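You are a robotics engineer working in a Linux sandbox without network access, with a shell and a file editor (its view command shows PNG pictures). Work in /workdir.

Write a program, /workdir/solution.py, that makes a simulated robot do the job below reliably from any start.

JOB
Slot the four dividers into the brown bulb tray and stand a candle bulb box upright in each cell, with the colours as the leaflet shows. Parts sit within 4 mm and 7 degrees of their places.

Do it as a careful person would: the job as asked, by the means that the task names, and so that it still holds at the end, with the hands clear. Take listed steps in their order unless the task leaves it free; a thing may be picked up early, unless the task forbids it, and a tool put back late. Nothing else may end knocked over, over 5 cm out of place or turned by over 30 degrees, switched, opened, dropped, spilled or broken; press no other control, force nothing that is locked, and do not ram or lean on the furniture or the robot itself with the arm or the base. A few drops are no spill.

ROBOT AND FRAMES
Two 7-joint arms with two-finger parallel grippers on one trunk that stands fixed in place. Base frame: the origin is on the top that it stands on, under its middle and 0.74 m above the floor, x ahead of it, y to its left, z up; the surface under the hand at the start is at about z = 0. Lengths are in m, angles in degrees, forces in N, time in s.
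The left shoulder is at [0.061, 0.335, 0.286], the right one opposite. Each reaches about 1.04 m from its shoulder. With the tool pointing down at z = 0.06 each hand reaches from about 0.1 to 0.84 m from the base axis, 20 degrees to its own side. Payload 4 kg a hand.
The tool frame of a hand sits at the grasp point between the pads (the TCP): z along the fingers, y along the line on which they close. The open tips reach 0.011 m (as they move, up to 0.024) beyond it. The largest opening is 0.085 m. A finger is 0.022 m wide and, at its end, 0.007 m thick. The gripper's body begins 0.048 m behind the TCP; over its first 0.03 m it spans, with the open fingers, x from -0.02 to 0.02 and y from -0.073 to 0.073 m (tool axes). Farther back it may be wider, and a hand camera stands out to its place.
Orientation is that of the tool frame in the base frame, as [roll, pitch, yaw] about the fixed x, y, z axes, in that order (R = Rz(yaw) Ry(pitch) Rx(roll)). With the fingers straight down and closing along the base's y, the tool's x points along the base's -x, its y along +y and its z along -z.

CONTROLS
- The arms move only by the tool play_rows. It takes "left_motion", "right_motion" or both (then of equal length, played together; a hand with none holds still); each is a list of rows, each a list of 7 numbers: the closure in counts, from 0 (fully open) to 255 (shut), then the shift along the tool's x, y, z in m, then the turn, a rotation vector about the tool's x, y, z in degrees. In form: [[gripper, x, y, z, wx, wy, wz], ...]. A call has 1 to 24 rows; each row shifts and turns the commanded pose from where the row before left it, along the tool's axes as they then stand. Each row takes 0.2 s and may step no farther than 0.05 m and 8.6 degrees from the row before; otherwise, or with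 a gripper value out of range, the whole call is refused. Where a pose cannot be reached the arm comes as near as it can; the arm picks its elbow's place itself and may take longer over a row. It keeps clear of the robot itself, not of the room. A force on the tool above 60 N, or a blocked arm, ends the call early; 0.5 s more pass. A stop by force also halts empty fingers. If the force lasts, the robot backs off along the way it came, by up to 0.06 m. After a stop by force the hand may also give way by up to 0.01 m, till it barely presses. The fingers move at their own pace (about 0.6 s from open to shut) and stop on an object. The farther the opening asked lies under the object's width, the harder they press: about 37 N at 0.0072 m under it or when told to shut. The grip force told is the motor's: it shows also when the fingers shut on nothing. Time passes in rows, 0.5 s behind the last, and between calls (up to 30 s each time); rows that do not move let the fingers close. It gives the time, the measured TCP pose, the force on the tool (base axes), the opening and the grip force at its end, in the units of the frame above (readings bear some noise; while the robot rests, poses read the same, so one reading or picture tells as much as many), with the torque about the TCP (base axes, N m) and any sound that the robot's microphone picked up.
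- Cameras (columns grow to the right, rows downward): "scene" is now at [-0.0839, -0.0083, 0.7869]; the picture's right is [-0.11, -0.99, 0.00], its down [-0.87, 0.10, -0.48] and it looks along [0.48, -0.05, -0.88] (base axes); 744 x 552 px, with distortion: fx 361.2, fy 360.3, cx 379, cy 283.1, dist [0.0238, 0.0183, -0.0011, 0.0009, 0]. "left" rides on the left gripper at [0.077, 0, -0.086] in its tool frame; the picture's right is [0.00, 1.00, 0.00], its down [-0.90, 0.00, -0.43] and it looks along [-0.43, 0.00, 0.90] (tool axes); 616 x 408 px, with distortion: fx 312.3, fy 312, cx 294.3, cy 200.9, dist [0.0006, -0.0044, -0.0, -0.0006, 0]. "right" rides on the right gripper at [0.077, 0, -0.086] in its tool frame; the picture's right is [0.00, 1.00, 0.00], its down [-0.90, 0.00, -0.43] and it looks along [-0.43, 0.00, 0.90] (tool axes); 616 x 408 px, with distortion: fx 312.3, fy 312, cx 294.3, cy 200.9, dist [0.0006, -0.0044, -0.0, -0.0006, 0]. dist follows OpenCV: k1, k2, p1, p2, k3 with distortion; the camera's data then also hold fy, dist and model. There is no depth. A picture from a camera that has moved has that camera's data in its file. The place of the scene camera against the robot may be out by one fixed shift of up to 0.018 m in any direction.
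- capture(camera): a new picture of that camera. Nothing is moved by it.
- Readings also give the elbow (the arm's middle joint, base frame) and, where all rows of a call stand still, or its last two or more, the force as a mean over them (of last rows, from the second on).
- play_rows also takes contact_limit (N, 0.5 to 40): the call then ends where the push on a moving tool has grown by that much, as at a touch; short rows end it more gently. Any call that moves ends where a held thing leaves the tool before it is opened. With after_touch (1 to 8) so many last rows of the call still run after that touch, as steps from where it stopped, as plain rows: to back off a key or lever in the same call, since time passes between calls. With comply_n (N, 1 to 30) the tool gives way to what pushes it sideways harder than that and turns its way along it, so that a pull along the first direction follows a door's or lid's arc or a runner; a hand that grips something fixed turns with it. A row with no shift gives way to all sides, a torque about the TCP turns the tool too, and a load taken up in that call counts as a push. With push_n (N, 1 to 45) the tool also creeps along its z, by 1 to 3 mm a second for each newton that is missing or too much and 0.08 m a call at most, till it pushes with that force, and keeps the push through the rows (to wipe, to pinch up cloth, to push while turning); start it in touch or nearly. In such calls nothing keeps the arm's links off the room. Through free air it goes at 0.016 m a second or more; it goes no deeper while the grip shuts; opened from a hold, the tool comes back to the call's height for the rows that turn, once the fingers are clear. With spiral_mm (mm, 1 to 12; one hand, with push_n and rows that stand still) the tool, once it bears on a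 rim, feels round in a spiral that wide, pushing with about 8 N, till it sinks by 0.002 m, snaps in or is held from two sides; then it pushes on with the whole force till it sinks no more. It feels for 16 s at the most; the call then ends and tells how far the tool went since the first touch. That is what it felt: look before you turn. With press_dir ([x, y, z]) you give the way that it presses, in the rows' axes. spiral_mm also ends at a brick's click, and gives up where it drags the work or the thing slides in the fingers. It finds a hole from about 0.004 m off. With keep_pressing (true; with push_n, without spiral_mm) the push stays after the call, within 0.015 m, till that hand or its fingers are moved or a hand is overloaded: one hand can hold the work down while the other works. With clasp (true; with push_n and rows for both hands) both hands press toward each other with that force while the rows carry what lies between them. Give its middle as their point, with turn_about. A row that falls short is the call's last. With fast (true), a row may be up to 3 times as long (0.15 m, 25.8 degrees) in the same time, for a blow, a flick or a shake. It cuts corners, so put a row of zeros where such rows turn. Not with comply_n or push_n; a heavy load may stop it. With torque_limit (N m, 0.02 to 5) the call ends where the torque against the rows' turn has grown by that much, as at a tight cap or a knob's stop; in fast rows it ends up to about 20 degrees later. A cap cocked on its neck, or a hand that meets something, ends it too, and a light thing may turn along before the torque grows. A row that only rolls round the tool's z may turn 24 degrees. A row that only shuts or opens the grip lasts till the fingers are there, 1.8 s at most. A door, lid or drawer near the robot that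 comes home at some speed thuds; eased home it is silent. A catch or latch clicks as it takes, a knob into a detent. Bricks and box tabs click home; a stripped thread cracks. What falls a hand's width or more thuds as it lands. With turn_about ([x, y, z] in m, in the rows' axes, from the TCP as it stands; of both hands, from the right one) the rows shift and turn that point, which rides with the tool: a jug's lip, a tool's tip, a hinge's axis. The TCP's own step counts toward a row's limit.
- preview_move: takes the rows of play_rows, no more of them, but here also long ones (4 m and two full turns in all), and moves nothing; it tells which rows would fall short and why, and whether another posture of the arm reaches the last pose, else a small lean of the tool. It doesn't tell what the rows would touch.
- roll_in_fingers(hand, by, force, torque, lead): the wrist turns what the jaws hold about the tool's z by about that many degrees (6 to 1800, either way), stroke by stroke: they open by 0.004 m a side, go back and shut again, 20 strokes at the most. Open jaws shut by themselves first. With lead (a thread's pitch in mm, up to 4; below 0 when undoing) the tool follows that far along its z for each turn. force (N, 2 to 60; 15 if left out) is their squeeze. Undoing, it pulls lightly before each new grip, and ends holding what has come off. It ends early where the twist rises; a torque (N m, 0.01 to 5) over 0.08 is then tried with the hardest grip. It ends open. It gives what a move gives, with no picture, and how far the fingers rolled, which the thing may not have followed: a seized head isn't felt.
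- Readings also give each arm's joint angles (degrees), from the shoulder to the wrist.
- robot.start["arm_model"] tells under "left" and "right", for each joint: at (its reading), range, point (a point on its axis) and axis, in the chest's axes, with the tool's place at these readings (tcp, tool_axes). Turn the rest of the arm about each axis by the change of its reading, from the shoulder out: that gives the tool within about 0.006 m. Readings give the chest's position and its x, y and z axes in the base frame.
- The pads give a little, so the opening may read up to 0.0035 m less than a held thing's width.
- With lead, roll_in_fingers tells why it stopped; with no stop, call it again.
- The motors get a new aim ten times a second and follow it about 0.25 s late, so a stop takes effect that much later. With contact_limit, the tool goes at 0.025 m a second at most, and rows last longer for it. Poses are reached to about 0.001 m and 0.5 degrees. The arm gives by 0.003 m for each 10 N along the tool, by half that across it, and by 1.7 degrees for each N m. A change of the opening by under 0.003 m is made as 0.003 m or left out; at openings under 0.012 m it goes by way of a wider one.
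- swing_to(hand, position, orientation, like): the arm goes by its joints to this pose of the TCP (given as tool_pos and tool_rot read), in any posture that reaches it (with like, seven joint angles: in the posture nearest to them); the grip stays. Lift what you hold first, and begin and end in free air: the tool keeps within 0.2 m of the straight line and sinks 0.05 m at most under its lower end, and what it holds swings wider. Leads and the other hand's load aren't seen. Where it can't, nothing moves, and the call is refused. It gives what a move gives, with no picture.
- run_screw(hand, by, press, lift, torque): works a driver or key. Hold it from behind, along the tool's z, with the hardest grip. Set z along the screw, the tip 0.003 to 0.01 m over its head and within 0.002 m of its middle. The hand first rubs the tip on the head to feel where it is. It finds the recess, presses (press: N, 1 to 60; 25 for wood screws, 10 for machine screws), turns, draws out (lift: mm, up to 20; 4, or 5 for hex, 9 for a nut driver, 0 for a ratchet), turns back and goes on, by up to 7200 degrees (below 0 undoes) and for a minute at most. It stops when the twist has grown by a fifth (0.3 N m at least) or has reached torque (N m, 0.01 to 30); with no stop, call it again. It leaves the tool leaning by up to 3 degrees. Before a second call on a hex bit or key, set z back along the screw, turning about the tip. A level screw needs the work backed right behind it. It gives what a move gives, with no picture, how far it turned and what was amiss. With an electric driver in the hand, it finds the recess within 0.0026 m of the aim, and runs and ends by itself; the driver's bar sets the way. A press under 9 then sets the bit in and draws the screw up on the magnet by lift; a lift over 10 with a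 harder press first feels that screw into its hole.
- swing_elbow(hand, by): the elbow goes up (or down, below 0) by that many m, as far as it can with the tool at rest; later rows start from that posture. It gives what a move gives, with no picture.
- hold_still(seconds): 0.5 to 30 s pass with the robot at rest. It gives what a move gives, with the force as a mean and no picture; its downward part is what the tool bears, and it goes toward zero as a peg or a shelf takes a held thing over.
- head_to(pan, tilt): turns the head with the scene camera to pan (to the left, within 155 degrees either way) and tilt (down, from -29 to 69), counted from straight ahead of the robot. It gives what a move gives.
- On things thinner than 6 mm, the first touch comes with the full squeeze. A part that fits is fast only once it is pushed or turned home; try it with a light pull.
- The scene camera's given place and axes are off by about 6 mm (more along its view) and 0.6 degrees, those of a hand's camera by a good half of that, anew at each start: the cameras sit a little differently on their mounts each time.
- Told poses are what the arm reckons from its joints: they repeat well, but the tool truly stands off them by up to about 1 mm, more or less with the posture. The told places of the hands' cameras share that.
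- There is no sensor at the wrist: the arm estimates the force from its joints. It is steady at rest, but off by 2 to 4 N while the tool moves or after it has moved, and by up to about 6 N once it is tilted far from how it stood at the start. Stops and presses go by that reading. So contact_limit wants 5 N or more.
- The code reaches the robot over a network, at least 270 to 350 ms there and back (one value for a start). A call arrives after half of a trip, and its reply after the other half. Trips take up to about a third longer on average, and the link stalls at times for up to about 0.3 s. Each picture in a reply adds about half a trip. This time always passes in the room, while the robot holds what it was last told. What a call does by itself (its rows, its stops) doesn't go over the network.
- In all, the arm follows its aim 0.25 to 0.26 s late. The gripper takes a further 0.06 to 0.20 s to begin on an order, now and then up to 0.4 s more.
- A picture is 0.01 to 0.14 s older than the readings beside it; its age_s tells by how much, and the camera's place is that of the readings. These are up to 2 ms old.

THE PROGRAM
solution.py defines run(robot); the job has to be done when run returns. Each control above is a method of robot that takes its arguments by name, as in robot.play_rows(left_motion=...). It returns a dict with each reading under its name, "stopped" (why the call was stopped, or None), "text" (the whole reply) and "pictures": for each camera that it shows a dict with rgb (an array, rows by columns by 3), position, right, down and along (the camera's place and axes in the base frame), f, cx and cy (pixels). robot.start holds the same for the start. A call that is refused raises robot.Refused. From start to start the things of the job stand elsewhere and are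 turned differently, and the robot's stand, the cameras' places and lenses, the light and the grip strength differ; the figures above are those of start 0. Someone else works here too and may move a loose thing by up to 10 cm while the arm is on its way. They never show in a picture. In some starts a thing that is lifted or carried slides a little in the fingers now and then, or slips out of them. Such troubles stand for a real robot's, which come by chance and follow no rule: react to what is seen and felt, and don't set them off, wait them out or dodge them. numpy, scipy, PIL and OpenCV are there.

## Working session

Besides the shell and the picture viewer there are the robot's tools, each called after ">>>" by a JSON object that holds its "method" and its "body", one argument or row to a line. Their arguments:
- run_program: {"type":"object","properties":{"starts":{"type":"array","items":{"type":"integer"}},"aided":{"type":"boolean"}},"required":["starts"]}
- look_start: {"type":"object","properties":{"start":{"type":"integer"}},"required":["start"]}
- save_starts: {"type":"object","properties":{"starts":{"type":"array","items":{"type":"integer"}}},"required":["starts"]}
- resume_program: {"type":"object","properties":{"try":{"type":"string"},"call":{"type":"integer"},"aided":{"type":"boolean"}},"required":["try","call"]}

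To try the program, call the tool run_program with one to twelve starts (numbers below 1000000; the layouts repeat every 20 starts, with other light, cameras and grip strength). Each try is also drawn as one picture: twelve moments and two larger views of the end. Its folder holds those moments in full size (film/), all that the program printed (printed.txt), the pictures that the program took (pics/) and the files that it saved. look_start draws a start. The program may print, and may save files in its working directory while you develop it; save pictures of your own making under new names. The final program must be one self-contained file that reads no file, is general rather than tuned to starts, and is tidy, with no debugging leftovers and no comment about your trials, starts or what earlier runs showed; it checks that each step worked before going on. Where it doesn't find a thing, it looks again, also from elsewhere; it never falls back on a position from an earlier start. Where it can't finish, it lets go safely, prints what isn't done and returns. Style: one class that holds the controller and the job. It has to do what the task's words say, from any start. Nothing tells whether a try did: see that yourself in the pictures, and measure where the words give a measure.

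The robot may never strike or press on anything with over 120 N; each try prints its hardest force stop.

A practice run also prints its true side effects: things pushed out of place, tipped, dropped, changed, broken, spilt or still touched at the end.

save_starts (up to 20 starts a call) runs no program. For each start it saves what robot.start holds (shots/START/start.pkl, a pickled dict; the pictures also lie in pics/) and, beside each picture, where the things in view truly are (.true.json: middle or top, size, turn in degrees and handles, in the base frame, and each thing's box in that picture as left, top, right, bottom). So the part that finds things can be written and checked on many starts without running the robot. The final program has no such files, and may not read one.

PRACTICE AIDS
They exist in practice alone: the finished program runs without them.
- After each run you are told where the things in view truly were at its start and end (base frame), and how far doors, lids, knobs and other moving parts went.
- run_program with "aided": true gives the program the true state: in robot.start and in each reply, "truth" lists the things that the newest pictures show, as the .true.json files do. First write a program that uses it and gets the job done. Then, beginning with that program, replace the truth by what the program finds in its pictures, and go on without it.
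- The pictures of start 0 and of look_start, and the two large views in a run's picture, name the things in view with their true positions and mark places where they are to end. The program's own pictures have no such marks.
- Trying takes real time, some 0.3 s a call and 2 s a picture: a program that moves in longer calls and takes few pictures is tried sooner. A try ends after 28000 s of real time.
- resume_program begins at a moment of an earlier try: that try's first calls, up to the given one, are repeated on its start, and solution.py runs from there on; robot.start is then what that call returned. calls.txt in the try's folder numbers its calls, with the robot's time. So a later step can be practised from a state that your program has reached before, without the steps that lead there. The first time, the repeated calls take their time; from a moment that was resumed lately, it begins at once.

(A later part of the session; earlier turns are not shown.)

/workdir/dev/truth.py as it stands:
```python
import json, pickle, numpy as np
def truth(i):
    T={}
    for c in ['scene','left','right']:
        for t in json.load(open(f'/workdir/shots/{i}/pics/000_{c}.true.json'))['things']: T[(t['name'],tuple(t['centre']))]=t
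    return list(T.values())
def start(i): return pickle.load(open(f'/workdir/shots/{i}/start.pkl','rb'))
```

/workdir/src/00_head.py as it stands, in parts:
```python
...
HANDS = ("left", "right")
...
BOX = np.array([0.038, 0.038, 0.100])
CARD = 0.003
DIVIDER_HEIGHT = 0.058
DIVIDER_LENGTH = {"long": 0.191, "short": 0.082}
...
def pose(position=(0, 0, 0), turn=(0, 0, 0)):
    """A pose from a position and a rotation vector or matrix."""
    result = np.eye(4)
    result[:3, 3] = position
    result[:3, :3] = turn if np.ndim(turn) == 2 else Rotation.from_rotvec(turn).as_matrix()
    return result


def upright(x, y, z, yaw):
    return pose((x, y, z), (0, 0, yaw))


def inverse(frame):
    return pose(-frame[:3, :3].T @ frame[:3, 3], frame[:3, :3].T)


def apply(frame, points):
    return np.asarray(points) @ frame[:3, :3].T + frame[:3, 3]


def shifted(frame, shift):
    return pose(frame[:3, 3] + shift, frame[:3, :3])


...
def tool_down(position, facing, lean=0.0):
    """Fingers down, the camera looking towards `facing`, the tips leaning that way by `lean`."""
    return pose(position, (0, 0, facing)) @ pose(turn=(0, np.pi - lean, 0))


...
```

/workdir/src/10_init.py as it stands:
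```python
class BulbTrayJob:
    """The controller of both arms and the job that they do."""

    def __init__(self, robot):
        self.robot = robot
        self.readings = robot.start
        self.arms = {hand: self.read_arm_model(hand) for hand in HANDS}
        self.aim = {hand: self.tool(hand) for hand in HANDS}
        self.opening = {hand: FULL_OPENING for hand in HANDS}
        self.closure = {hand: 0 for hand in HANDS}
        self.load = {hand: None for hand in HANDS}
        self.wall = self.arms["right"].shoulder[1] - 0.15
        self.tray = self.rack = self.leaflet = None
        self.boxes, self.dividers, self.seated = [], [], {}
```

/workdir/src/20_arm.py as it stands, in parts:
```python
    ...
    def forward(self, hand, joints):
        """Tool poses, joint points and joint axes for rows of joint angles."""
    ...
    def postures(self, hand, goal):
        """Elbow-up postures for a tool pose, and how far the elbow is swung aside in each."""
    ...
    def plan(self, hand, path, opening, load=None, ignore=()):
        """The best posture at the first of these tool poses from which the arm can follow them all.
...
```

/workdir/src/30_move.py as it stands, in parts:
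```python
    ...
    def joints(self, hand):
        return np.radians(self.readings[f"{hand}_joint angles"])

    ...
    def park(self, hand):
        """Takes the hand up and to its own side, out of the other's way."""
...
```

```bash
cd /workdir; for i in 2 3; do echo == $i; cut -c1-170 runs/007_start$i/printed.txt | sed 's/stopped in row . (.* hand): the force on the tool changed by as much as was asked; the /TOUCH/' | grep -E "TROUBLE|NEW|FALLEN|STOP|down|^[01] |gripped" | cut -c1-125; done
```

```text
== 2
    gripped off(tool,mm) [-0.  -0.2 -0. ] [0.313, 0.149, 0.039] -75.0 0 w 0.0027 32.4 t 138.2
    down (0, 0) TOUCHc [0.0001 0.0001 0.    ] [0.8, -1.9, 1.4] ([], 151.2)
    gripped off(tool,mm) [-0.  -0.4 -0. ] [0.274, 0.138, 0.039] -75.0 0 w 0.0027 31.5 t 166.4
    down (0, 0) TOUCHc [-0.0001  0.0001 -0.0002] [1.2, -1.4, 2.0] ([], 182.1)
    gripped off(tool,mm) [-0.  -0.1 -0. ] [0.235, 0.128, 0.039] -75.0 0 w 0.0027 31.7 t 199.9
    down (0, 0) TOUCHc [-0.0001 -0.0004 -0.0002] [2.5, -0.9, 1.6] ([], 215.8)
    gripped off(tool,mm) [ 0.  -0.1  0. ] [0.197, 0.118, 0.039] -75.0 0 w 0.0027 31.3 t 233.7
    down (0, 0) TOUCHc [ 0.0001 -0.0006  0.0001] [3.3, -1.1, 0.5] ([], 249.6)
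0 0 orange [ 0.503 -0.342  0.05 ]
    gripped off(tool,mm) [ 0.2  0.4 -0. ] [0.502, -0.342, 0.05] 168.0 0 w 0.0372 8.8 t 271.1
    down (0, 0) TOUCH [ 0.0001 -0.0004 -0.0002] [0.2, 2.6, 1.7] ([], 287.1)
0 1 blue [ 0.441 -0.55   0.05 ]
    gripped off(tool,mm) [-0.  -0.1 -0. ] [0.441, -0.55, 0.05] -14.0 0 w 0.0375 7.8 t 302.9
    down (0, 0) TOUCH [ 0.0003  0.0001 -0.0004] [0.1, 1.3, 0.9] ([], 319.6)
0 2 blue [ 0.343 -0.307  0.05 ]
    gripped off(tool,mm) [-1.  -0.1  0. ] [0.343, -0.306, 0.05] 167.0 0 w 0.0375 8.3 t 335.2
    down (0, 0) TOUCH [-0.0008 -0.0001 -0.0001] [-1.2, 2.2, 0.9] ([], 350.2)
0 3 green [ 0.315 -0.373  0.05 ]
    gripped off(tool,mm) [0.  0.2 0. ] [0.315, -0.373, 0.05] -21.0 0 w 0.0375 7.8 t 367.9
    down (0, 0) TOUCH [-0.0001 -0.0002  0.    ] [-0.8, 2.9, 2.0] ([], 384.8)
1 0 green [ 0.154 -0.161  0.05 ]
    gripped off(tool,mm) [-0.   0.3  0. ] [0.154, -0.161, 0.05] -109.0 0 w 0.0375 8.2 t 405.7
    down (0, 0) TOUCH [ 0.0003  0.0002 -0.0001] [0.0, 2.3, 1.5] ([], 421.0)
NEW/MOVED {'name': 'green candle bulb box', 'centre': [0.38, -0.35, 0.05], 'size': [0.038, 0.038, 0.1], 'yaw': -180.0, 'tilt'
1 0 green [ 0.38 -0.35  0.05]
    gripped off(tool,mm) [-0.   0.2 -0. ] [0.38, -0.35, 0.05] -180.0 0 w 0.0375 7.9 t 435.8
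    down (0, 0) TOUCH [-0.0007 -0.0006 -0.0005] [0.1, 1.1, 0.5] ([], 451.1)
1 2 blue [ 0.277 -0.273  0.05 ]
    gripped off(tool,mm) [-0.  -0.4  0. ] [0.277, -0.273, 0.05] 77.0 0 w 0.0375 7.6 t 469.9
    down (0, 0) TOUCH [-0.0003  0.0003 -0.0005] [0.5, 2.4, 0.9] ([], 488.4)
1 1 blue [ 0.086 -0.216  0.05 ]
    gripped off(tool,mm) [-0.   0.2 -0. ] [0.086, -0.216, 0.05] -22.0 0 w 0.0375 7.6 t 504.3
    down (0, 0) TOUCH [ 0.0005  0.0002 -0.    ] [-2.9, 0.6, 1.8] ([], 519.7)
NEW/MOVED {'name': 'blue candle bulb box', 'centre': [0.35, -0.349, 0.05], 'size': [0.038, 0.038, 0.1], 'yaw': 0.0, 'tilt': 0
1 1 blue [ 0.35  -0.349  0.05 ]
    gripped off(tool,mm) [-0.   0.5 -0. ] [0.35, -0.349, 0.05] 0.0 0 w 0.0375 7.9 t 536.2
    down (0, 0) TOUCH [ 0.0007 -0.0001  0.0561] [-0.5, 1.5, -0.5] ([], 550.7)
    down (0, 0) TOUCH [-0.0023 -0.      0.0575] [-0.7, 1.5, 0.1] ([], 554.2)
    down (1.5, 0)  [ 0.0002 -0.0003  0.02  ] [-0.6, 1.0, 0.2] ([], 559.9)
1 3 orange [ 0.142 -0.41   0.05 ]
    gripped off(tool,mm) [ 0.  0. -0.] [0.142, -0.41, 0.05] -165.0 0 w 0.0375 8.5 t 580.6
    down (0, 0)  [-0.0002  0.     -0.0002] [-0.8, 1.4, 5.5] ([], 592.0)
NEW/MOVED {'name': 'orange candle bulb box', 'centre': [0.349, -0.349, 0.05], 'size': [0.038, 0.038, 0.1], 'yaw': -135.0, 'ti
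1 3 orange [ 0.349 -0.349  0.05 ]
    gripped off(tool,mm) [ 0.7 -0.2  0. ] [0.349, -0.35, 0.05] -135.0 0 w 0.0372 10.2 t 607.4
    down (0, 0) TOUCH [0.0006 0.0001 0.0574] [0.3, -0.3, 0.0] ([], 621.6)
    down (0, 0) TOUCH [-0.0003  0.0005  0.0568] [-0.8, 1.9, 0.4] ([], 625.2)
    down (1.5, 0)  [-0.0001 -0.0005  0.0207] [0.2, 1.1, 0.2] ([], 630.9)
== 3
    gripped off(tool,mm) [-0.   0.1  0. ] [0.353, 0.133, 0.039] -74.0 0 w 0.0028 25.6 t 141.1
    down (0, 0) TOUCHc [ 0.0001 -0.0001 -0.0001] [-0.6, 0.7, -2.2] ([], 154.9)
    gripped off(tool,mm) [-1.  -0.1  0. ] [0.314, 0.123, 0.039] -74.0 0 w 0.0028 24.8 t 170.1
    down (0, 0) TOUCHc [-0.0001  0.0003  0.    ] [-3.0, -0.1, -0.1] ([], 185.9)
    gripped off(tool,mm) [0. 0. 0.] [0.275, 0.111, 0.039] -74.0 0 w 0.0028 24.8 t 204.2
    down (0, 0) TOUCHc [-0.0005  0.0008  0.0002] [0.2, 1.4, 0.0] ([], 219.9)
    gripped off(tool,mm) [ 0.  -0.1  0. ] [0.237, 0.1, 0.039] -74.0 0 w 0.0028 25.2 t 237.5
    down (0, 0) TOUCHc [-0.0004 -0.0002  0.0001] [-2.4, -0.7, -0.3] ([], 255.2)
0 0 orange [ 0.38  -0.439  0.05 ]
    gripped off(tool,mm) [ 0.  -0.6 -0. ] [0.38, -0.439, 0.05] -129.0 0 w 0.0371 10.4 t 276.6
    down (0, 0) TOUCH [-0.0002  0.0006  0.    ] [-0.1, 0.4, 0.7] ([], 291.7)
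0 1 blue [ 0.498 -0.466  0.05 ]
    gripped off(tool,mm) [-0.6  0.9  0. ] [0.497, -0.466, 0.05] -145.0 0 w 0.0371 10.6 t 309.6
    down (0, 0) TOUCH [ 0.0003  0.     -0.    ] [-2.7, 0.7, 2.5] ([], 327.0)
0 2 blue [ 0.39  -0.569  0.05 ]
    gripped off(tool,mm) [-1.  -1.1  0. ] [0.391, -0.57, 0.05] 0.0 0 w 0.0371 10.4 t 345.5
    down (0, 0) TOUCH [ 0.0005  0.0004 -0.0002] [0.2, -0.4, 2.4] ([], 364.3)
0 3 green [ 0.448 -0.381  0.05 ]
    gripped off(tool,mm) [-1.   0.4 -0. ] [0.447, -0.381, 0.05] 176.0 0 w 0.0371 9.9 t 385.0
    down (0, 0) TOUCH [ 0.0009 -0.0002  0.0565] [-0.6, 0.1, 2.2] ([], 399.1)
    down (0, 0) TOUCH [-0.0009  0.0002  0.0566] [-0.4, -0.9, 1.0] ([], 403.8)
    down (1.5, 0) TOUCH [0.0006 0.0003 0.0565] [-0.4, -0.5, 0.7] ([], 408.5)
    down (-1.5, 0) TOUCH [-0.0009  0.0001  0.    ] [-1.2, -0.6, 1.0] ([], 415.4)
1 0 green [ 0.262 -0.434  0.05 ]
    gripped off(tool,mm) [-0.  -0.2  0. ] [0.262, -0.434, 0.05] -112.0 0 w 0.0371 9.5 t 433.6
    down (0, 0) TOUCH [-0.0001  0.0005  0.0002] [-1.1, -0.9, 3.1] ([], 449.8)
1 2 blue [ 0.244 -0.506  0.05 ]
    gripped off(tool,mm) [-0.1 -0.6  0. ] [0.243, -0.506, 0.05] -96.0 0 w 0.0371 10.5 t 467.8
    down (0, 0) TOUCH [-0.0008 -0.0001  0.0002] [-1.1, 0.2, 1.7] ([], 485.3)
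1 1 blue [ 0.229 -0.236  0.05 ]
    gripped off(tool,mm) [-0.  -0.2  0. ] [0.229, -0.236, 0.05] 105.0 0 w 0.0371 12.6 t 506.4
    down (0, 0)  [ 0.0005 -0.0001  0.0002] [0.8, -1.3, 5.6] ([], 518.6)
NEW/MOVED {'name': 'blue candle bulb box', 'centre': [0.441, -0.289, 0.05], 'size': [0.038, 0.038, 0.1], 'yaw': 45.0, 'tilt':
1 1 blue [ 0.441 -0.289  0.05 ]
    gripped off(tool,mm) [ 0.   0.3 -0. ] [0.441, -0.289, 0.05] 45.0 0 w 0.0371 10.3 t 537.0
    down (0, 0)  [ 0.0002 -0.0001  0.0197] [-0.8, -0.1, 0.8] ([], 552.8)
1 3 orange [ 0.372 -0.352  0.05 ]
    gripped off(tool,mm) [-0.   0.1 -0. ] [0.372, -0.352, 0.05] -54.0 0 w 0.0371 10.4 t 569.0
    down (0, 0)  [-0.0001 -0.0003  0.0195] [0.4, -0.6, 1.6] ([], 583.2)
```

```bash
cd /workdir; cat dev/t6.py; cat > dev/off.py <<'E'
import sys; sys.path.insert(0,'/workdir/dev')
from truth import truth,start
import glob
exec(''.join(open(f).read() for f in sorted(glob.glob('/workdir/src/*.py'))))
class FakeRobot:
    class Refused(Exception): pass
    def __init__(s,st): s.start=st
def make(i):
    s=BulbTrayJob(FakeRobot(start(i))); s.readings=dict(s.readings)
    for t in truth(i):
        c,y=np.array(t['centre']),np.radians(t['yaw']); n=t['name']; kind=n.split()[0]
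        if 'tray leaflet' in n: s.leaflet=upright(c[0],c[1],0,y+np.pi/2)@pose((-0.0965,0,0))
        elif 'bulb tray' in n: s.tray=upright(c[0],c[1],0,y+np.pi/2); s.wall=c[1]-0.595
        elif 'rack' in n: s.rack=upright(c[0],c[1],0,y)
        elif 'bulb box' in n: s.boxes.append(Record(kind=kind,pose=upright(*c,y),size=BOX))
        elif ' divider' in n: s.dividers.append(Record(kind=kind,pose=upright(*c,y),size=np.array([DIVIDER_LENGTH[kind],CARD,DIVIDER_HEIGHT])))
    def swing(hand,j):
        s.readings[hand+'_joint angles']=np.degrees(j); T=s.forward(hand,j[None])[0][0]
        s.readings[hand+'_tool_pos']=T[:3,3]; s.readings[hand+'_tool_rot']=Rotation.from_matrix(T[:3,:3]).as_euler('xyz',degrees=True); s.aim[hand]=T
    s.swing=swing
    for h in HANDS: s.park(h)
    return s
E
cat > dev/t7.py <<'E'
exec(open('dev/off.py').read())
for i in range(20):
    s=make(i); out=[]
    for d in s.dividers:
        o=''
        for h in HANDS:
            best=None
            for f,sx in ((0,1),(np.pi,-1)):
              for sg in (1,-1):
                G=d.pose@tool_down((sg*sx*(0.022 if d.kind=='short' else 0),0,0.032),f,0)
                p=s.plan(h,[shifted(G,[0,0,0.1]),G],0.02,ignore=[d])
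                if p and sg==1 and (best is None or p.cost<best.cost): best=p
            o+=h[0].upper()+('%.1f'%best.cost if best else '---')
        out.append('%s %.3f %s'%(d.kind[0],np.linalg.norm(d.pose[:2,3]-[0.06,0.33]),o))
    print(i,' | '.join(out))
E
python3 dev/t7.py
```

```text
import sys,time; sys.path.insert(0,'dev')
from truth import *
exec(''.join(open('src/'+f).read() for f in ['00_head.py','10_init.py','20_arm.py','30_move.py']))
np.set_printoptions(suppress=True,linewidth=200)
for i,xy in [(11,(0.102,-0.249)),(17,(0.139,-0.391)),(12,(-0.03,-0.27)),(1,(0.138,-0.268))]:
    st=start(i); j=BulbTrayJob(Record(start=st)); T=truth(i)
    j.readings=dict(st)
    for t in T:
        c,y=t['centre'],np.radians(t['yaw'])
        if 'leaflet' in t['name']: j.leaflet=upright(c[0],c[1],0,y+np.pi/2)@pose((-0.0965,0,0))
        elif 'tray' in t['name']: j.tray=upright(c[0],c[1],0,0); j.wall=c[1]-0.595
        elif 'box' in t['name'] and tuple(c[:2])==xy: j.boxes.append(Record(pose=upright(*c,y),size=BOX))
    j.readings['left_joint angles']=np.degrees(j.postures('left',tool_down((0.33,0.38,0.38),1.5))[0][0])
    b=j.boxes[0]; print(i,xy)
    for lean in (24,30,36,44,55,65,-24,-30,-36,-44,-55,-65):
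        for k in range(4):
            g=tool_down(b.pose[:3,3]+[0,0,0.05-0.008],heading(b.pose)+k*np.pi/2,np.radians(lean))@pose((0,0,-0.012))
            q,sw=j.postures('right',g)
            if len(q)==0: continue
            room=j.joint_room('right',q); gap=j.clearance('right',q,0.05,ignore=[b]); m=np.argmax(np.minimum(room*0.2,gap))
            if min(room[m]*0.2,gap[m])>-0.02:
                p=[j.plan('right',[shifted(g,d),g],0.05,ignore=[b]) for d in ([0,0,0.13],[0,0,0.07],-0.08*g[:3,2]+[0,0,0.04])]
                print('  ',lean,k,np.degrees(q[m]).round(),np.degrees(sw[m]).round(),'room',np.degrees(room[m]).round(1),'gap',gap[m].round(3),[x and x.gap.round(3) for x in p])
0 l 0.330 L0.5R0.5 | s 0.211 L---R0.9 | s 0.250 L0.7R0.5 | s 0.290 L0.5R0.5
1 l 0.366 L0.5R0.6 | s 0.247 L0.7R1.7 | s 0.287 L0.5R0.6 | s 0.326 L0.5R0.6
2 l 0.311 L0.5R0.5 | s 0.252 L0.9R0.5 | s 0.268 L0.7R0.5 | s 0.288 L0.5R0.5
3 l 0.353 L0.6R0.5 | s 0.290 L0.6R0.5 | s 0.307 L0.6R0.5 | s 0.329 L0.6R0.5
4 l 0.233 L0.9R--- | s 0.127 L---R--- | s 0.160 L---R0.9 | s 0.196 L---R---
5 l 0.285 L0.6R0.5 | s 0.244 L0.9R0.5 | s 0.252 L0.9R0.5 | s 0.266 L0.8R0.5
6 l 0.323 L0.6R0.5 | s 0.267 L0.8R0.5 | s 0.281 L0.6R0.5 | s 0.300 L0.6R0.5
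7 l 0.353 L0.5R0.5 | s 0.286 L0.6R0.5 | s 0.305 L0.6R0.5 | s 0.328 L0.6R0.5
8 l 0.277 L0.5R--- | s 0.169 L---R--- | s 0.203 L---R--- | s 0.240 L0.9R---
9 l 0.245 L0.8R0.5 | s 0.205 L1.4R0.5 | s 0.212 L1.1R0.5 | s 0.226 L1.0R0.5
10 l 0.258 L0.6R--- | s 0.148 L---R--- | s 0.183 L---R--- | s 0.220 L1.3R---
11 l 0.283 L0.5R--- | s 0.179 L---R--- | s 0.212 L---R--- | s 0.247 L0.8R---
12 l 0.247 L0.6R--- | s 0.133 L---R--- | s 0.170 L---R0.6 | s 0.208 L---R1.5
13 l 0.336 L0.5R0.5 | s 0.288 L0.5R0.5 | s 0.300 L0.5R0.5 | s 0.315 L0.5R0.5
14 l 0.256 L0.6R--- | s 0.160 L---R0.8 | s 0.189 L---R0.6 | s 0.221 L0.9R0.6
15 l 0.449 L0.5R0.5 | s 0.346 L0.5R0.5 | s 0.379 L0.5R0.5 | s 0.413 L0.5R0.5
16 l 0.291 L0.5R--- | s 0.205 L---R0.8 | s 0.230 L1.0R--- | s 0.260 L0.7R---
17 l 0.388 L0.5R0.5 | s 0.299 L0.5R0.5 | s 0.327 L0.6R0.5 | s 0.356 L0.5R0.5
18 l 0.306 L0.5R--- | s 0.190 L---R--- | s 0.229 L0.8R--- | s 0.267 L0.5R---
19 l 0.263 L0.5R0.5 | s 0.175 L---R0.6 | s 0.200 L---R0.6 | s 0.230 L0.7R0.5
```

```bash
cd /workdir; cat > dev/t7.py <<'E'
exec(open('dev/off.py').read())
for i in [0,4,8,10,11,12,14,16,18,19]:
    s=make(i); out=[]; j0=s.joints('left').copy()
    for d in sorted([d for d in s.dividers if d.kind=='short'],key=lambda d:d.pose[0,3])[:2]:
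        o=''
        s.swing('left',j0)
        for lean in (0,15,25,35,45,-15,-25,-35,-45):
            best=None
            for f,sx in ((0,1),(np.pi,-1)):
                G=d.pose@tool_down((sx*0.022,0,0.029-0.010),f,np.radians(lean))@pose((0,0,-0.013))
                p=s.plan('left',[shifted(G,[0,0,0.075]),G],0.02,ignore=[d])
                if p and (best is None or p.cost<best.cost): best=p
            if best: o+=' L%d:%.1f'%(lean,best.cost)
        for place in [(0.25,0.62,0.42),(0.12,0.70,0.42)]:
            s.swing('left',s.postures('left',tool_down(place,-1.0))[0][0]); best=None
            for f,sx in ((0,1),(np.pi,-1)):
                G=d.pose@tool_down((sx*0.022,0,0.032),f,0)
                p=s.plan('right',[shifted(G,[0,0,0.1]),G],0.02,ignore=[d])
                if p and (best is None or p.cost<best.cost): best=p
            o+=' R%.1f/%.3f'%(best.cost,best.gap) if best else ' R---'
        print(i,'%.3f %s'%(np.linalg.norm(d.pose[:2,3]-[0.06,0.33]),o))
E
python3 dev/t7.py
```

```text
0 0.211  L25:0.9 L35:1.0 L45:1.4 L-15:1.1 L-25:0.8 L-35:0.9 L-45:1.3 R0.5/0.013 R0.5/0.013
0 0.250  L0:0.7 L15:0.6 L25:0.6 L35:1.0 L45:1.4 L-15:0.5 L-25:0.5 L-35:0.9 L-45:1.3 R0.5/0.013 R0.5/0.013
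4 0.127  L35:1.2 L45:1.4 L-25:1.0 L-35:1.2 L-45:1.4 R--- R---
4 0.160  L25:1.5 L35:1.0 L45:1.4 L-25:1.0 L-35:1.3 L-45:1.5 R0.6/0.014 R0.6/0.014
8 0.169  L25:0.9 L35:1.0 L45:1.4 L-15:1.1 L-25:1.0 L-35:1.3 L-45:1.6 R--- R---
8 0.203  L15:0.9 L25:0.6 L35:1.0 L45:1.4 L-15:0.8 L-25:0.9 L-35:1.3 L-45:1.6 R--- R---
10 0.148  L35:1.1 L45:1.4 L-25:1.0 L-35:1.3 L-45:1.5 R--- R---
10 0.183  L25:0.8 L35:1.0 L45:1.4 L-15:1.0 L-25:0.9 L-35:1.3 L-45:1.6 R0.6/0.013 R0.6/0.013
11 0.179  L25:0.8 L35:1.0 L45:1.4 L-15:1.0 L-25:1.0 L-35:1.3 L-45:1.6 R0.6/0.013 R0.6/0.013
11 0.212  L15:0.8 L25:0.6 L35:1.0 L45:1.4 L-15:0.8 L-25:1.0 L-35:1.3 L-45:1.6 R0.5/0.013 R0.5/0.013
12 0.133  L35:1.2 L45:1.4 L-25:0.9 L-35:1.0 L-45:1.3 R--- R---
12 0.170  L35:1.0 L45:1.4 L-25:0.7 L-35:0.9 L-45:1.3 R0.5/0.013 R0.5/0.013
14 0.160  L25:1.1 L-15:0.9 L-25:0.7 L-35:2.0 R0.6/0.012 R0.7/0.011
14 0.189  L15:1.2 L25:0.6 L35:1.0 L45:1.4 L-15:0.6 L-25:0.6 L-35:0.9 L-45:1.3 R0.6/0.014 R0.6/0.014
16 0.205  L15:0.7 L25:1.5 L45:1.8 L-15:1.1 L-25:2.2 R0.5/0.013 R0.5/0.013
16 0.230  L0:1.0 L15:0.6 L25:0.6 L35:1.0 L45:1.4 L-15:0.9 L-25:1.0 L-35:1.6 R0.5/0.013 R0.5/0.013
18 0.190  L25:0.9 L35:1.0 L45:1.4 L-15:0.7 L-25:0.6 L-35:0.9 L-45:1.2 R0.6/0.014 R0.6/0.014
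18 0.229  L0:0.8 L15:0.9 L25:0.7 L35:1.0 L45:1.4 L-15:0.5 L-25:0.5 L-35:0.9 L-45:1.2 R0.6/0.013 R0.6/0.013
19 0.175  L25:0.7 L-15:0.7 L-25:0.7 L-35:1.7 R0.6/0.013 R0.6/0.013
19 0.200  L15:0.9 L25:1.6 L-15:0.6 L-25:0.7 L-35:2.0 R0.6/0.013 R0.6/0.013
```

```bash
cd /workdir; cat > dev/logs.py <<'E'
import pickle,cv2,numpy as np
def load(run):
    L=pickle.load(open(f'/workdir/runs/{run}/log.pkl','rb'))
    return L
def rgb(e): return cv2.imdecode(e['pic']['rgb'],1)
def sheet(ims,cols,out='/workdir/v/a.png',sc=1.0,gain=True):
    o=[]
    for i in ims:
        if gain: g=np.percentile(i,99); i=np.clip(255*(i/max(g,40))**0.8,0,255).astype(np.uint8)
        if sc!=1: i=cv2.resize(i,None,fx=sc,fy=sc,interpolation=cv2.INTER_CUBIC if sc>1 else cv2.INTER_AREA)
        o.append(i)
    H=max(i.shape[0] for i in o); W=max(i.shape[1] for i in o)
    o=[np.pad(i,((0,H-i.shape[0]),(0,W-i.shape[1]),(0,0))) for i in o]
    while len(o)%cols: o.append(o[0]*0)
    cv2.imwrite(out,np.vstack([np.hstack(o[k:k+cols]) for k in range(0,len(o),cols)])[...,::-1])
E
python3 - <<'E'
import sys; sys.path.insert(0,'dev')
from logs import *
L=load('007_start3'); print([(k,e['tag'],e['cam'][0]) for k,e in enumerate(L)][:56]); print({k:v for k,v in L[3]['pic'].items() if k!='rgb'})
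ims=[]
for r in ('007_start1','007_start2','007_start3'):
    L=load(r); c=[e for e in L if e['tag']=='cal']; ims+=[rgb(c[1])[::-1,::-1],rgb(c[8])[::-1,::-1]]
sheet(ims,2,sc=1.15)
E
```

```text
[(0, 'scene', 's'), (1, 'cal', 'r'), (2, 'cal', 'r'), (3, 'cal', 'r'), (4, 'cal', 'r'), (5, 'cal', 'r'), (6, 'cal', 'r'), (7, 'survey', 'r'), (8, 'survey', 'r'), (9, 'survey', 'r'), (10, 'survey', 'r'), (11, 'survey', 'r'), (12, 'cal', 'l'), (13, 'cal', 'l'), (14, 'cal', 'l'), (15, 'cal', 'l'), (16, 'cal', 'l'), (17, 'rack', 'l'), (18, 'hover long', 'l'), (19, 'near long', 'l'), (20, 'gripped', 'l'), (21, 'lifted', 'l'), (22, 'carried', 'l'), (23, 'above', 'l'), (24, 'in', 'l'), (25, 'after long', 'l'), (26, 'hover short', 'l'), (27, 'near short', 'l'), (28, 'gripped', 'l'), (29, 'lifted', 'l'), (30, 'carried', 'l'), (31, 'above', 'l'), (32, 'in', 'l'), (33, 'after short', 'l'), (34, 'hover short', 'l'), (35, 'near short', 'l'), (36, 'gripped', 'l'), (37, 'lifted', 'l'), (38, 'carried', 'l'), (39, 'above', 'l'), (40, 'in', 'l'), (41, 'after short', 'l'), (42, 'hover short', 'l'), (43, 'near short', 'l'), (44, 'gripped', 'l'), (45, 'lifted', 'l'), (46, 'carried', 'l'), (47, 'above', 'l'), (48, 'in', 'l'), (49, 'after short', 'l'), (50, 'hover orange', 'r'), (51, 'near orange', 'r'), (52, 'gripped', 'r'), (53, 'lifted', 'r'), (54, 'carried', 'r'), (55, 'above', 'r')]
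{'position': array([ 0.3401, -0.0284,  0.2461]), 'right': array([ 1.    , -0.0013, -0.0037]), 'down': array([ 4.000e-04, -9.044e-01,  4.268e-01]), 'along': array([-0.004 , -0.4268, -0.9044]), 'f': 312.3, 'cx': 294.3, 'cy': 200.9, 'fy': 312.0, 'dist': array([ 0.0006, -0.0044, -0.    , -0.0006,  0.    ]), 'model': 'radial', 'age_s': 0.113}
```

View /workdir/v/a.png

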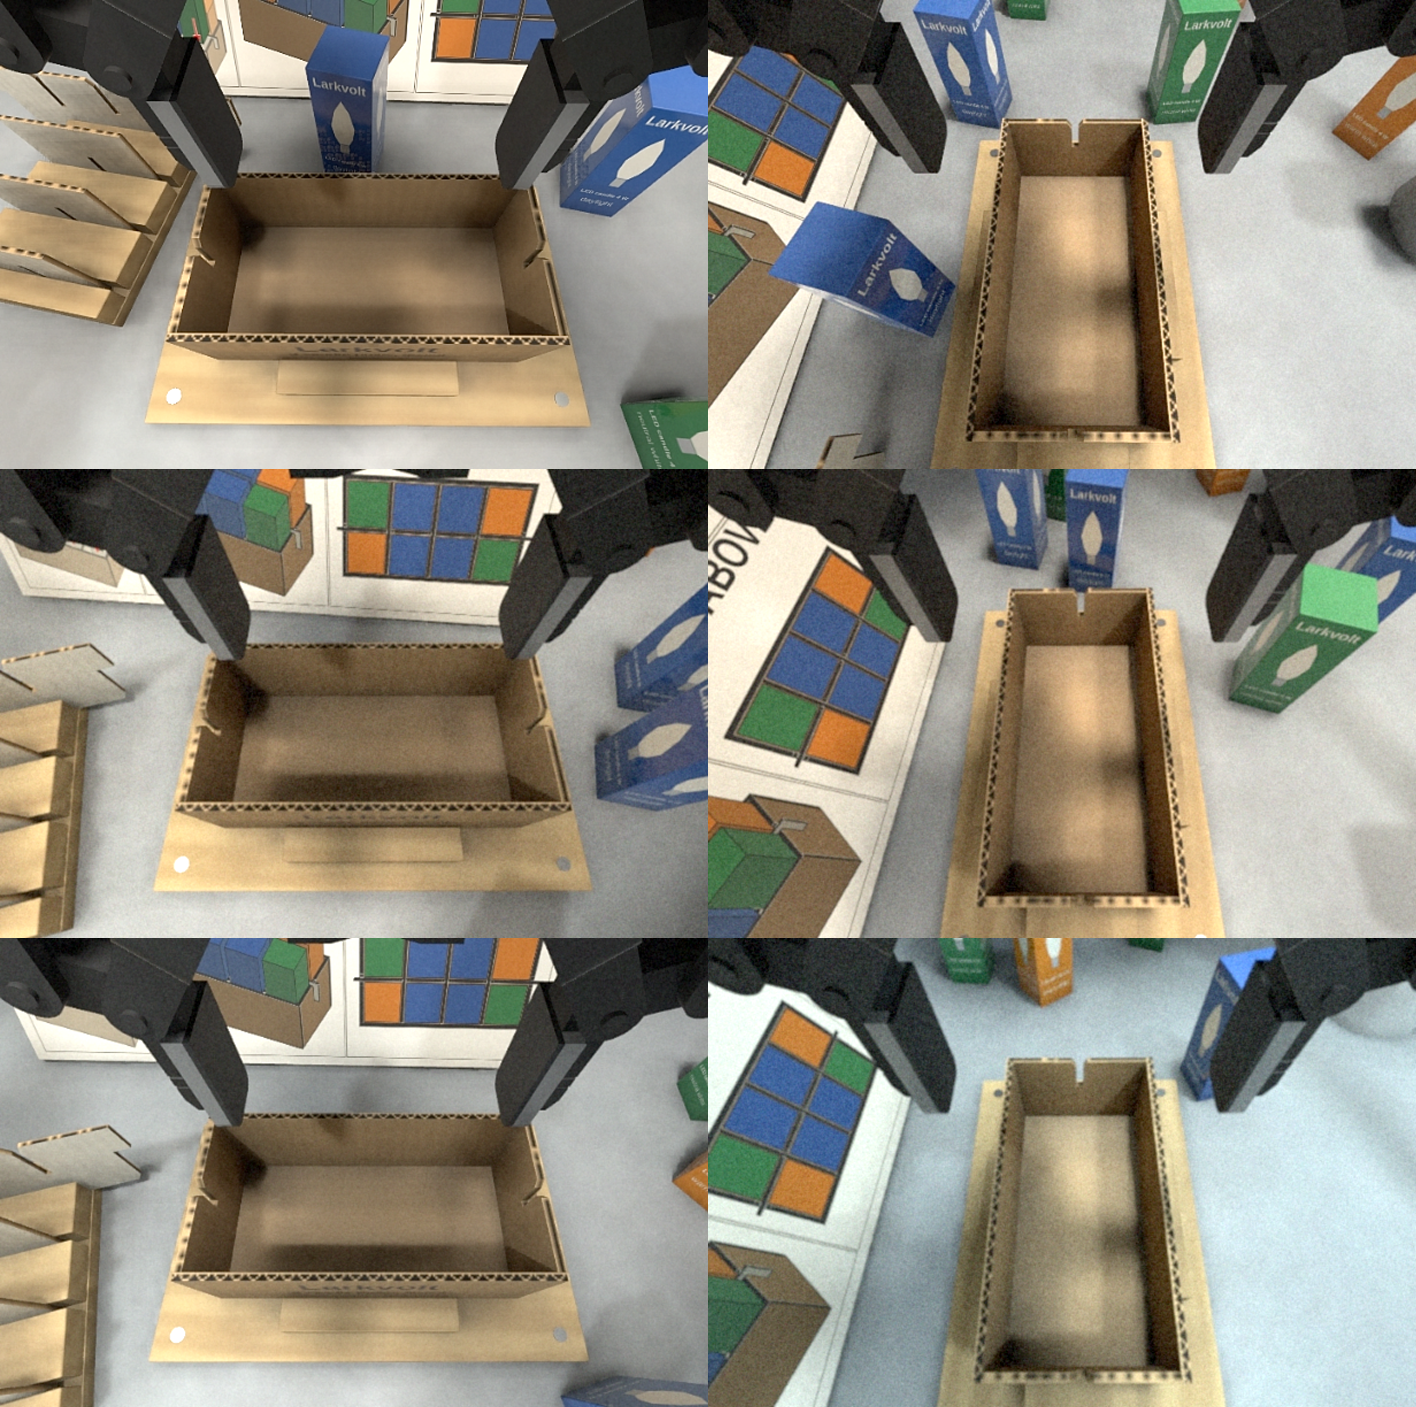

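```bash
cd /workdir; cat > src/02_vision.py <<'E'


def make_view(picture, camera=None):
    """An undistorted, white-balanced picture with the pose of its camera."""
    lens = np.array([[picture["f"], 0, picture["cx"]],
                     [0, picture.get("fy", picture["f"]), picture["cy"]], [0, 0, 1.0]])
    image = cv2.undistort(np.ascontiguousarray(picture["rgb"]), lens,
                          np.array(picture.get("dist", np.zeros(5)), float)).astype(np.float32)
    pixels = cv2.resize(image, None, fx=0.125, fy=0.125, interpolation=cv2.INTER_AREA).reshape(-1, 3) + 1
    pixels = pixels[(pixels.mean(1) >= np.percentile(pixels.mean(1), 45)) & (pixels.max(1) < 254)]
    tint = np.log(pixels / pixels.mean(1, keepdims=True))
    cast = np.zeros(3)
    for width in (0.12, 0.08, 0.05, 0.04, 0.04):
        weight = np.exp(-np.sum((tint - cast) ** 2, 1) / (2 * width ** 2)) + 1e-9
        cast = weight @ tint / weight.sum()
    image /= (np.exp(cast) * (weight @ pixels.mean(1) / weight.sum())).astype(np.float32)
    if camera is None:
        axes = np.array([picture["right"], picture["down"], picture["along"]]).T
        camera = pose(picture["position"], Rotation.from_matrix(axes).as_matrix())
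    return Record(image=image, lens=lens, pose=camera)


def project(view, points):
    """The pixels of points; those behind the camera land far outside the picture."""
    seen = apply(inverse(view.pose), points) @ view.lens.T
    return np.where(seen[..., 2:] > 0.01, seen[..., :2] / np.maximum(seen[..., 2:], 0.01), -1e4)


def sample(image, pixels, outside=np.nan):
    """The picture's values at an array of pixels."""
    flat = pixels.reshape(-1, pixels.shape[-2], 2).astype(np.float32)
    values = cv2.remap(image, flat, None, cv2.INTER_LINEAR, borderValue=(outside,) * 4)
    return values.reshape(pixels.shape[:-1] + image.shape[2:])
E
cat > dev/c1.py <<'E'
exec(open('dev/off.py').read())
import logs, itertools
pts={k:[] for k in ('blue','green','orange','brown','divider','table')}
def add(pic,T):
    v=make_view(pic); im=cv2.GaussianBlur(v.image,(0,0),1.0)
    for t in T:
        k=t['name'].split()[0]
        if k not in pts or t.get('tilt',0)>3 or (k=='blue' and 'box' not in t['name']): continue
        P=upright(*t['centre'],np.radians(t['yaw'])); C=apply(P,np.array(list(itertools.product([-.5,.5],repeat=3)))*t['size'])
        uv=project(v,C)
        if uv.min()<0: continue
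        m=np.zeros(im.shape[:2],np.uint8); cv2.fillConvexPoly(m,cv2.convexHull(uv.astype(np.int32)),1); m=cv2.erode(m,np.ones((7,7),np.uint8))
        p=im[m>0]
        if len(p): pts[k].append(p[np.random.choice(len(p),150)])
for i in range(20): add(start(i)['pictures']['scene'],truth(i))
for r in ['005_start0']+['007_start%d'%i for i in (1,2,3,4)]:
    for e in logs.load(r):
        if e['tag'].split()[0] in('hover','survey','cal','rack'): add(dict(e['pic'],rgb=logs.rgb(e)),e['truth'])
out=np.full((900,900,3),255,np.uint8); col=dict(blue=(0,0,255),green=(0,160,0),orange=(255,120,0),brown=(90,40,0),divider=(200,0,200))
for k in ('orange','blue','green','brown','divider'):
    p=np.concatenate(pts[k]); p=p[p.max(1)>0.2]; l=np.log(p+0.04); a=l[:,0]-l[:,1]; b=l[:,1]-l[:,2]
    out[np.clip(550-b*300,0,899).astype(int),np.clip(450+a*300,0,899).astype(int)]=col[k]
for g in np.arange(-1.5,2,0.5):
    cv2.line(out,(int(450+g*300),0),(int(450+g*300),899),(180,180,180)); cv2.line(out,(0,int(550-g*300)),(899,int(550-g*300)),(180,180,180)); cv2.putText(out,str(g),(int(450+g*300),890),0,0.5,(0,0,0));cv2.putText(out,str(g),(0,int(550-g*300)),0,0.5,(0,0,0))
cv2.imwrite('v/a.png',out[...,::-1])
E
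python3 dev/c1.py
```

```text
(no output)
```

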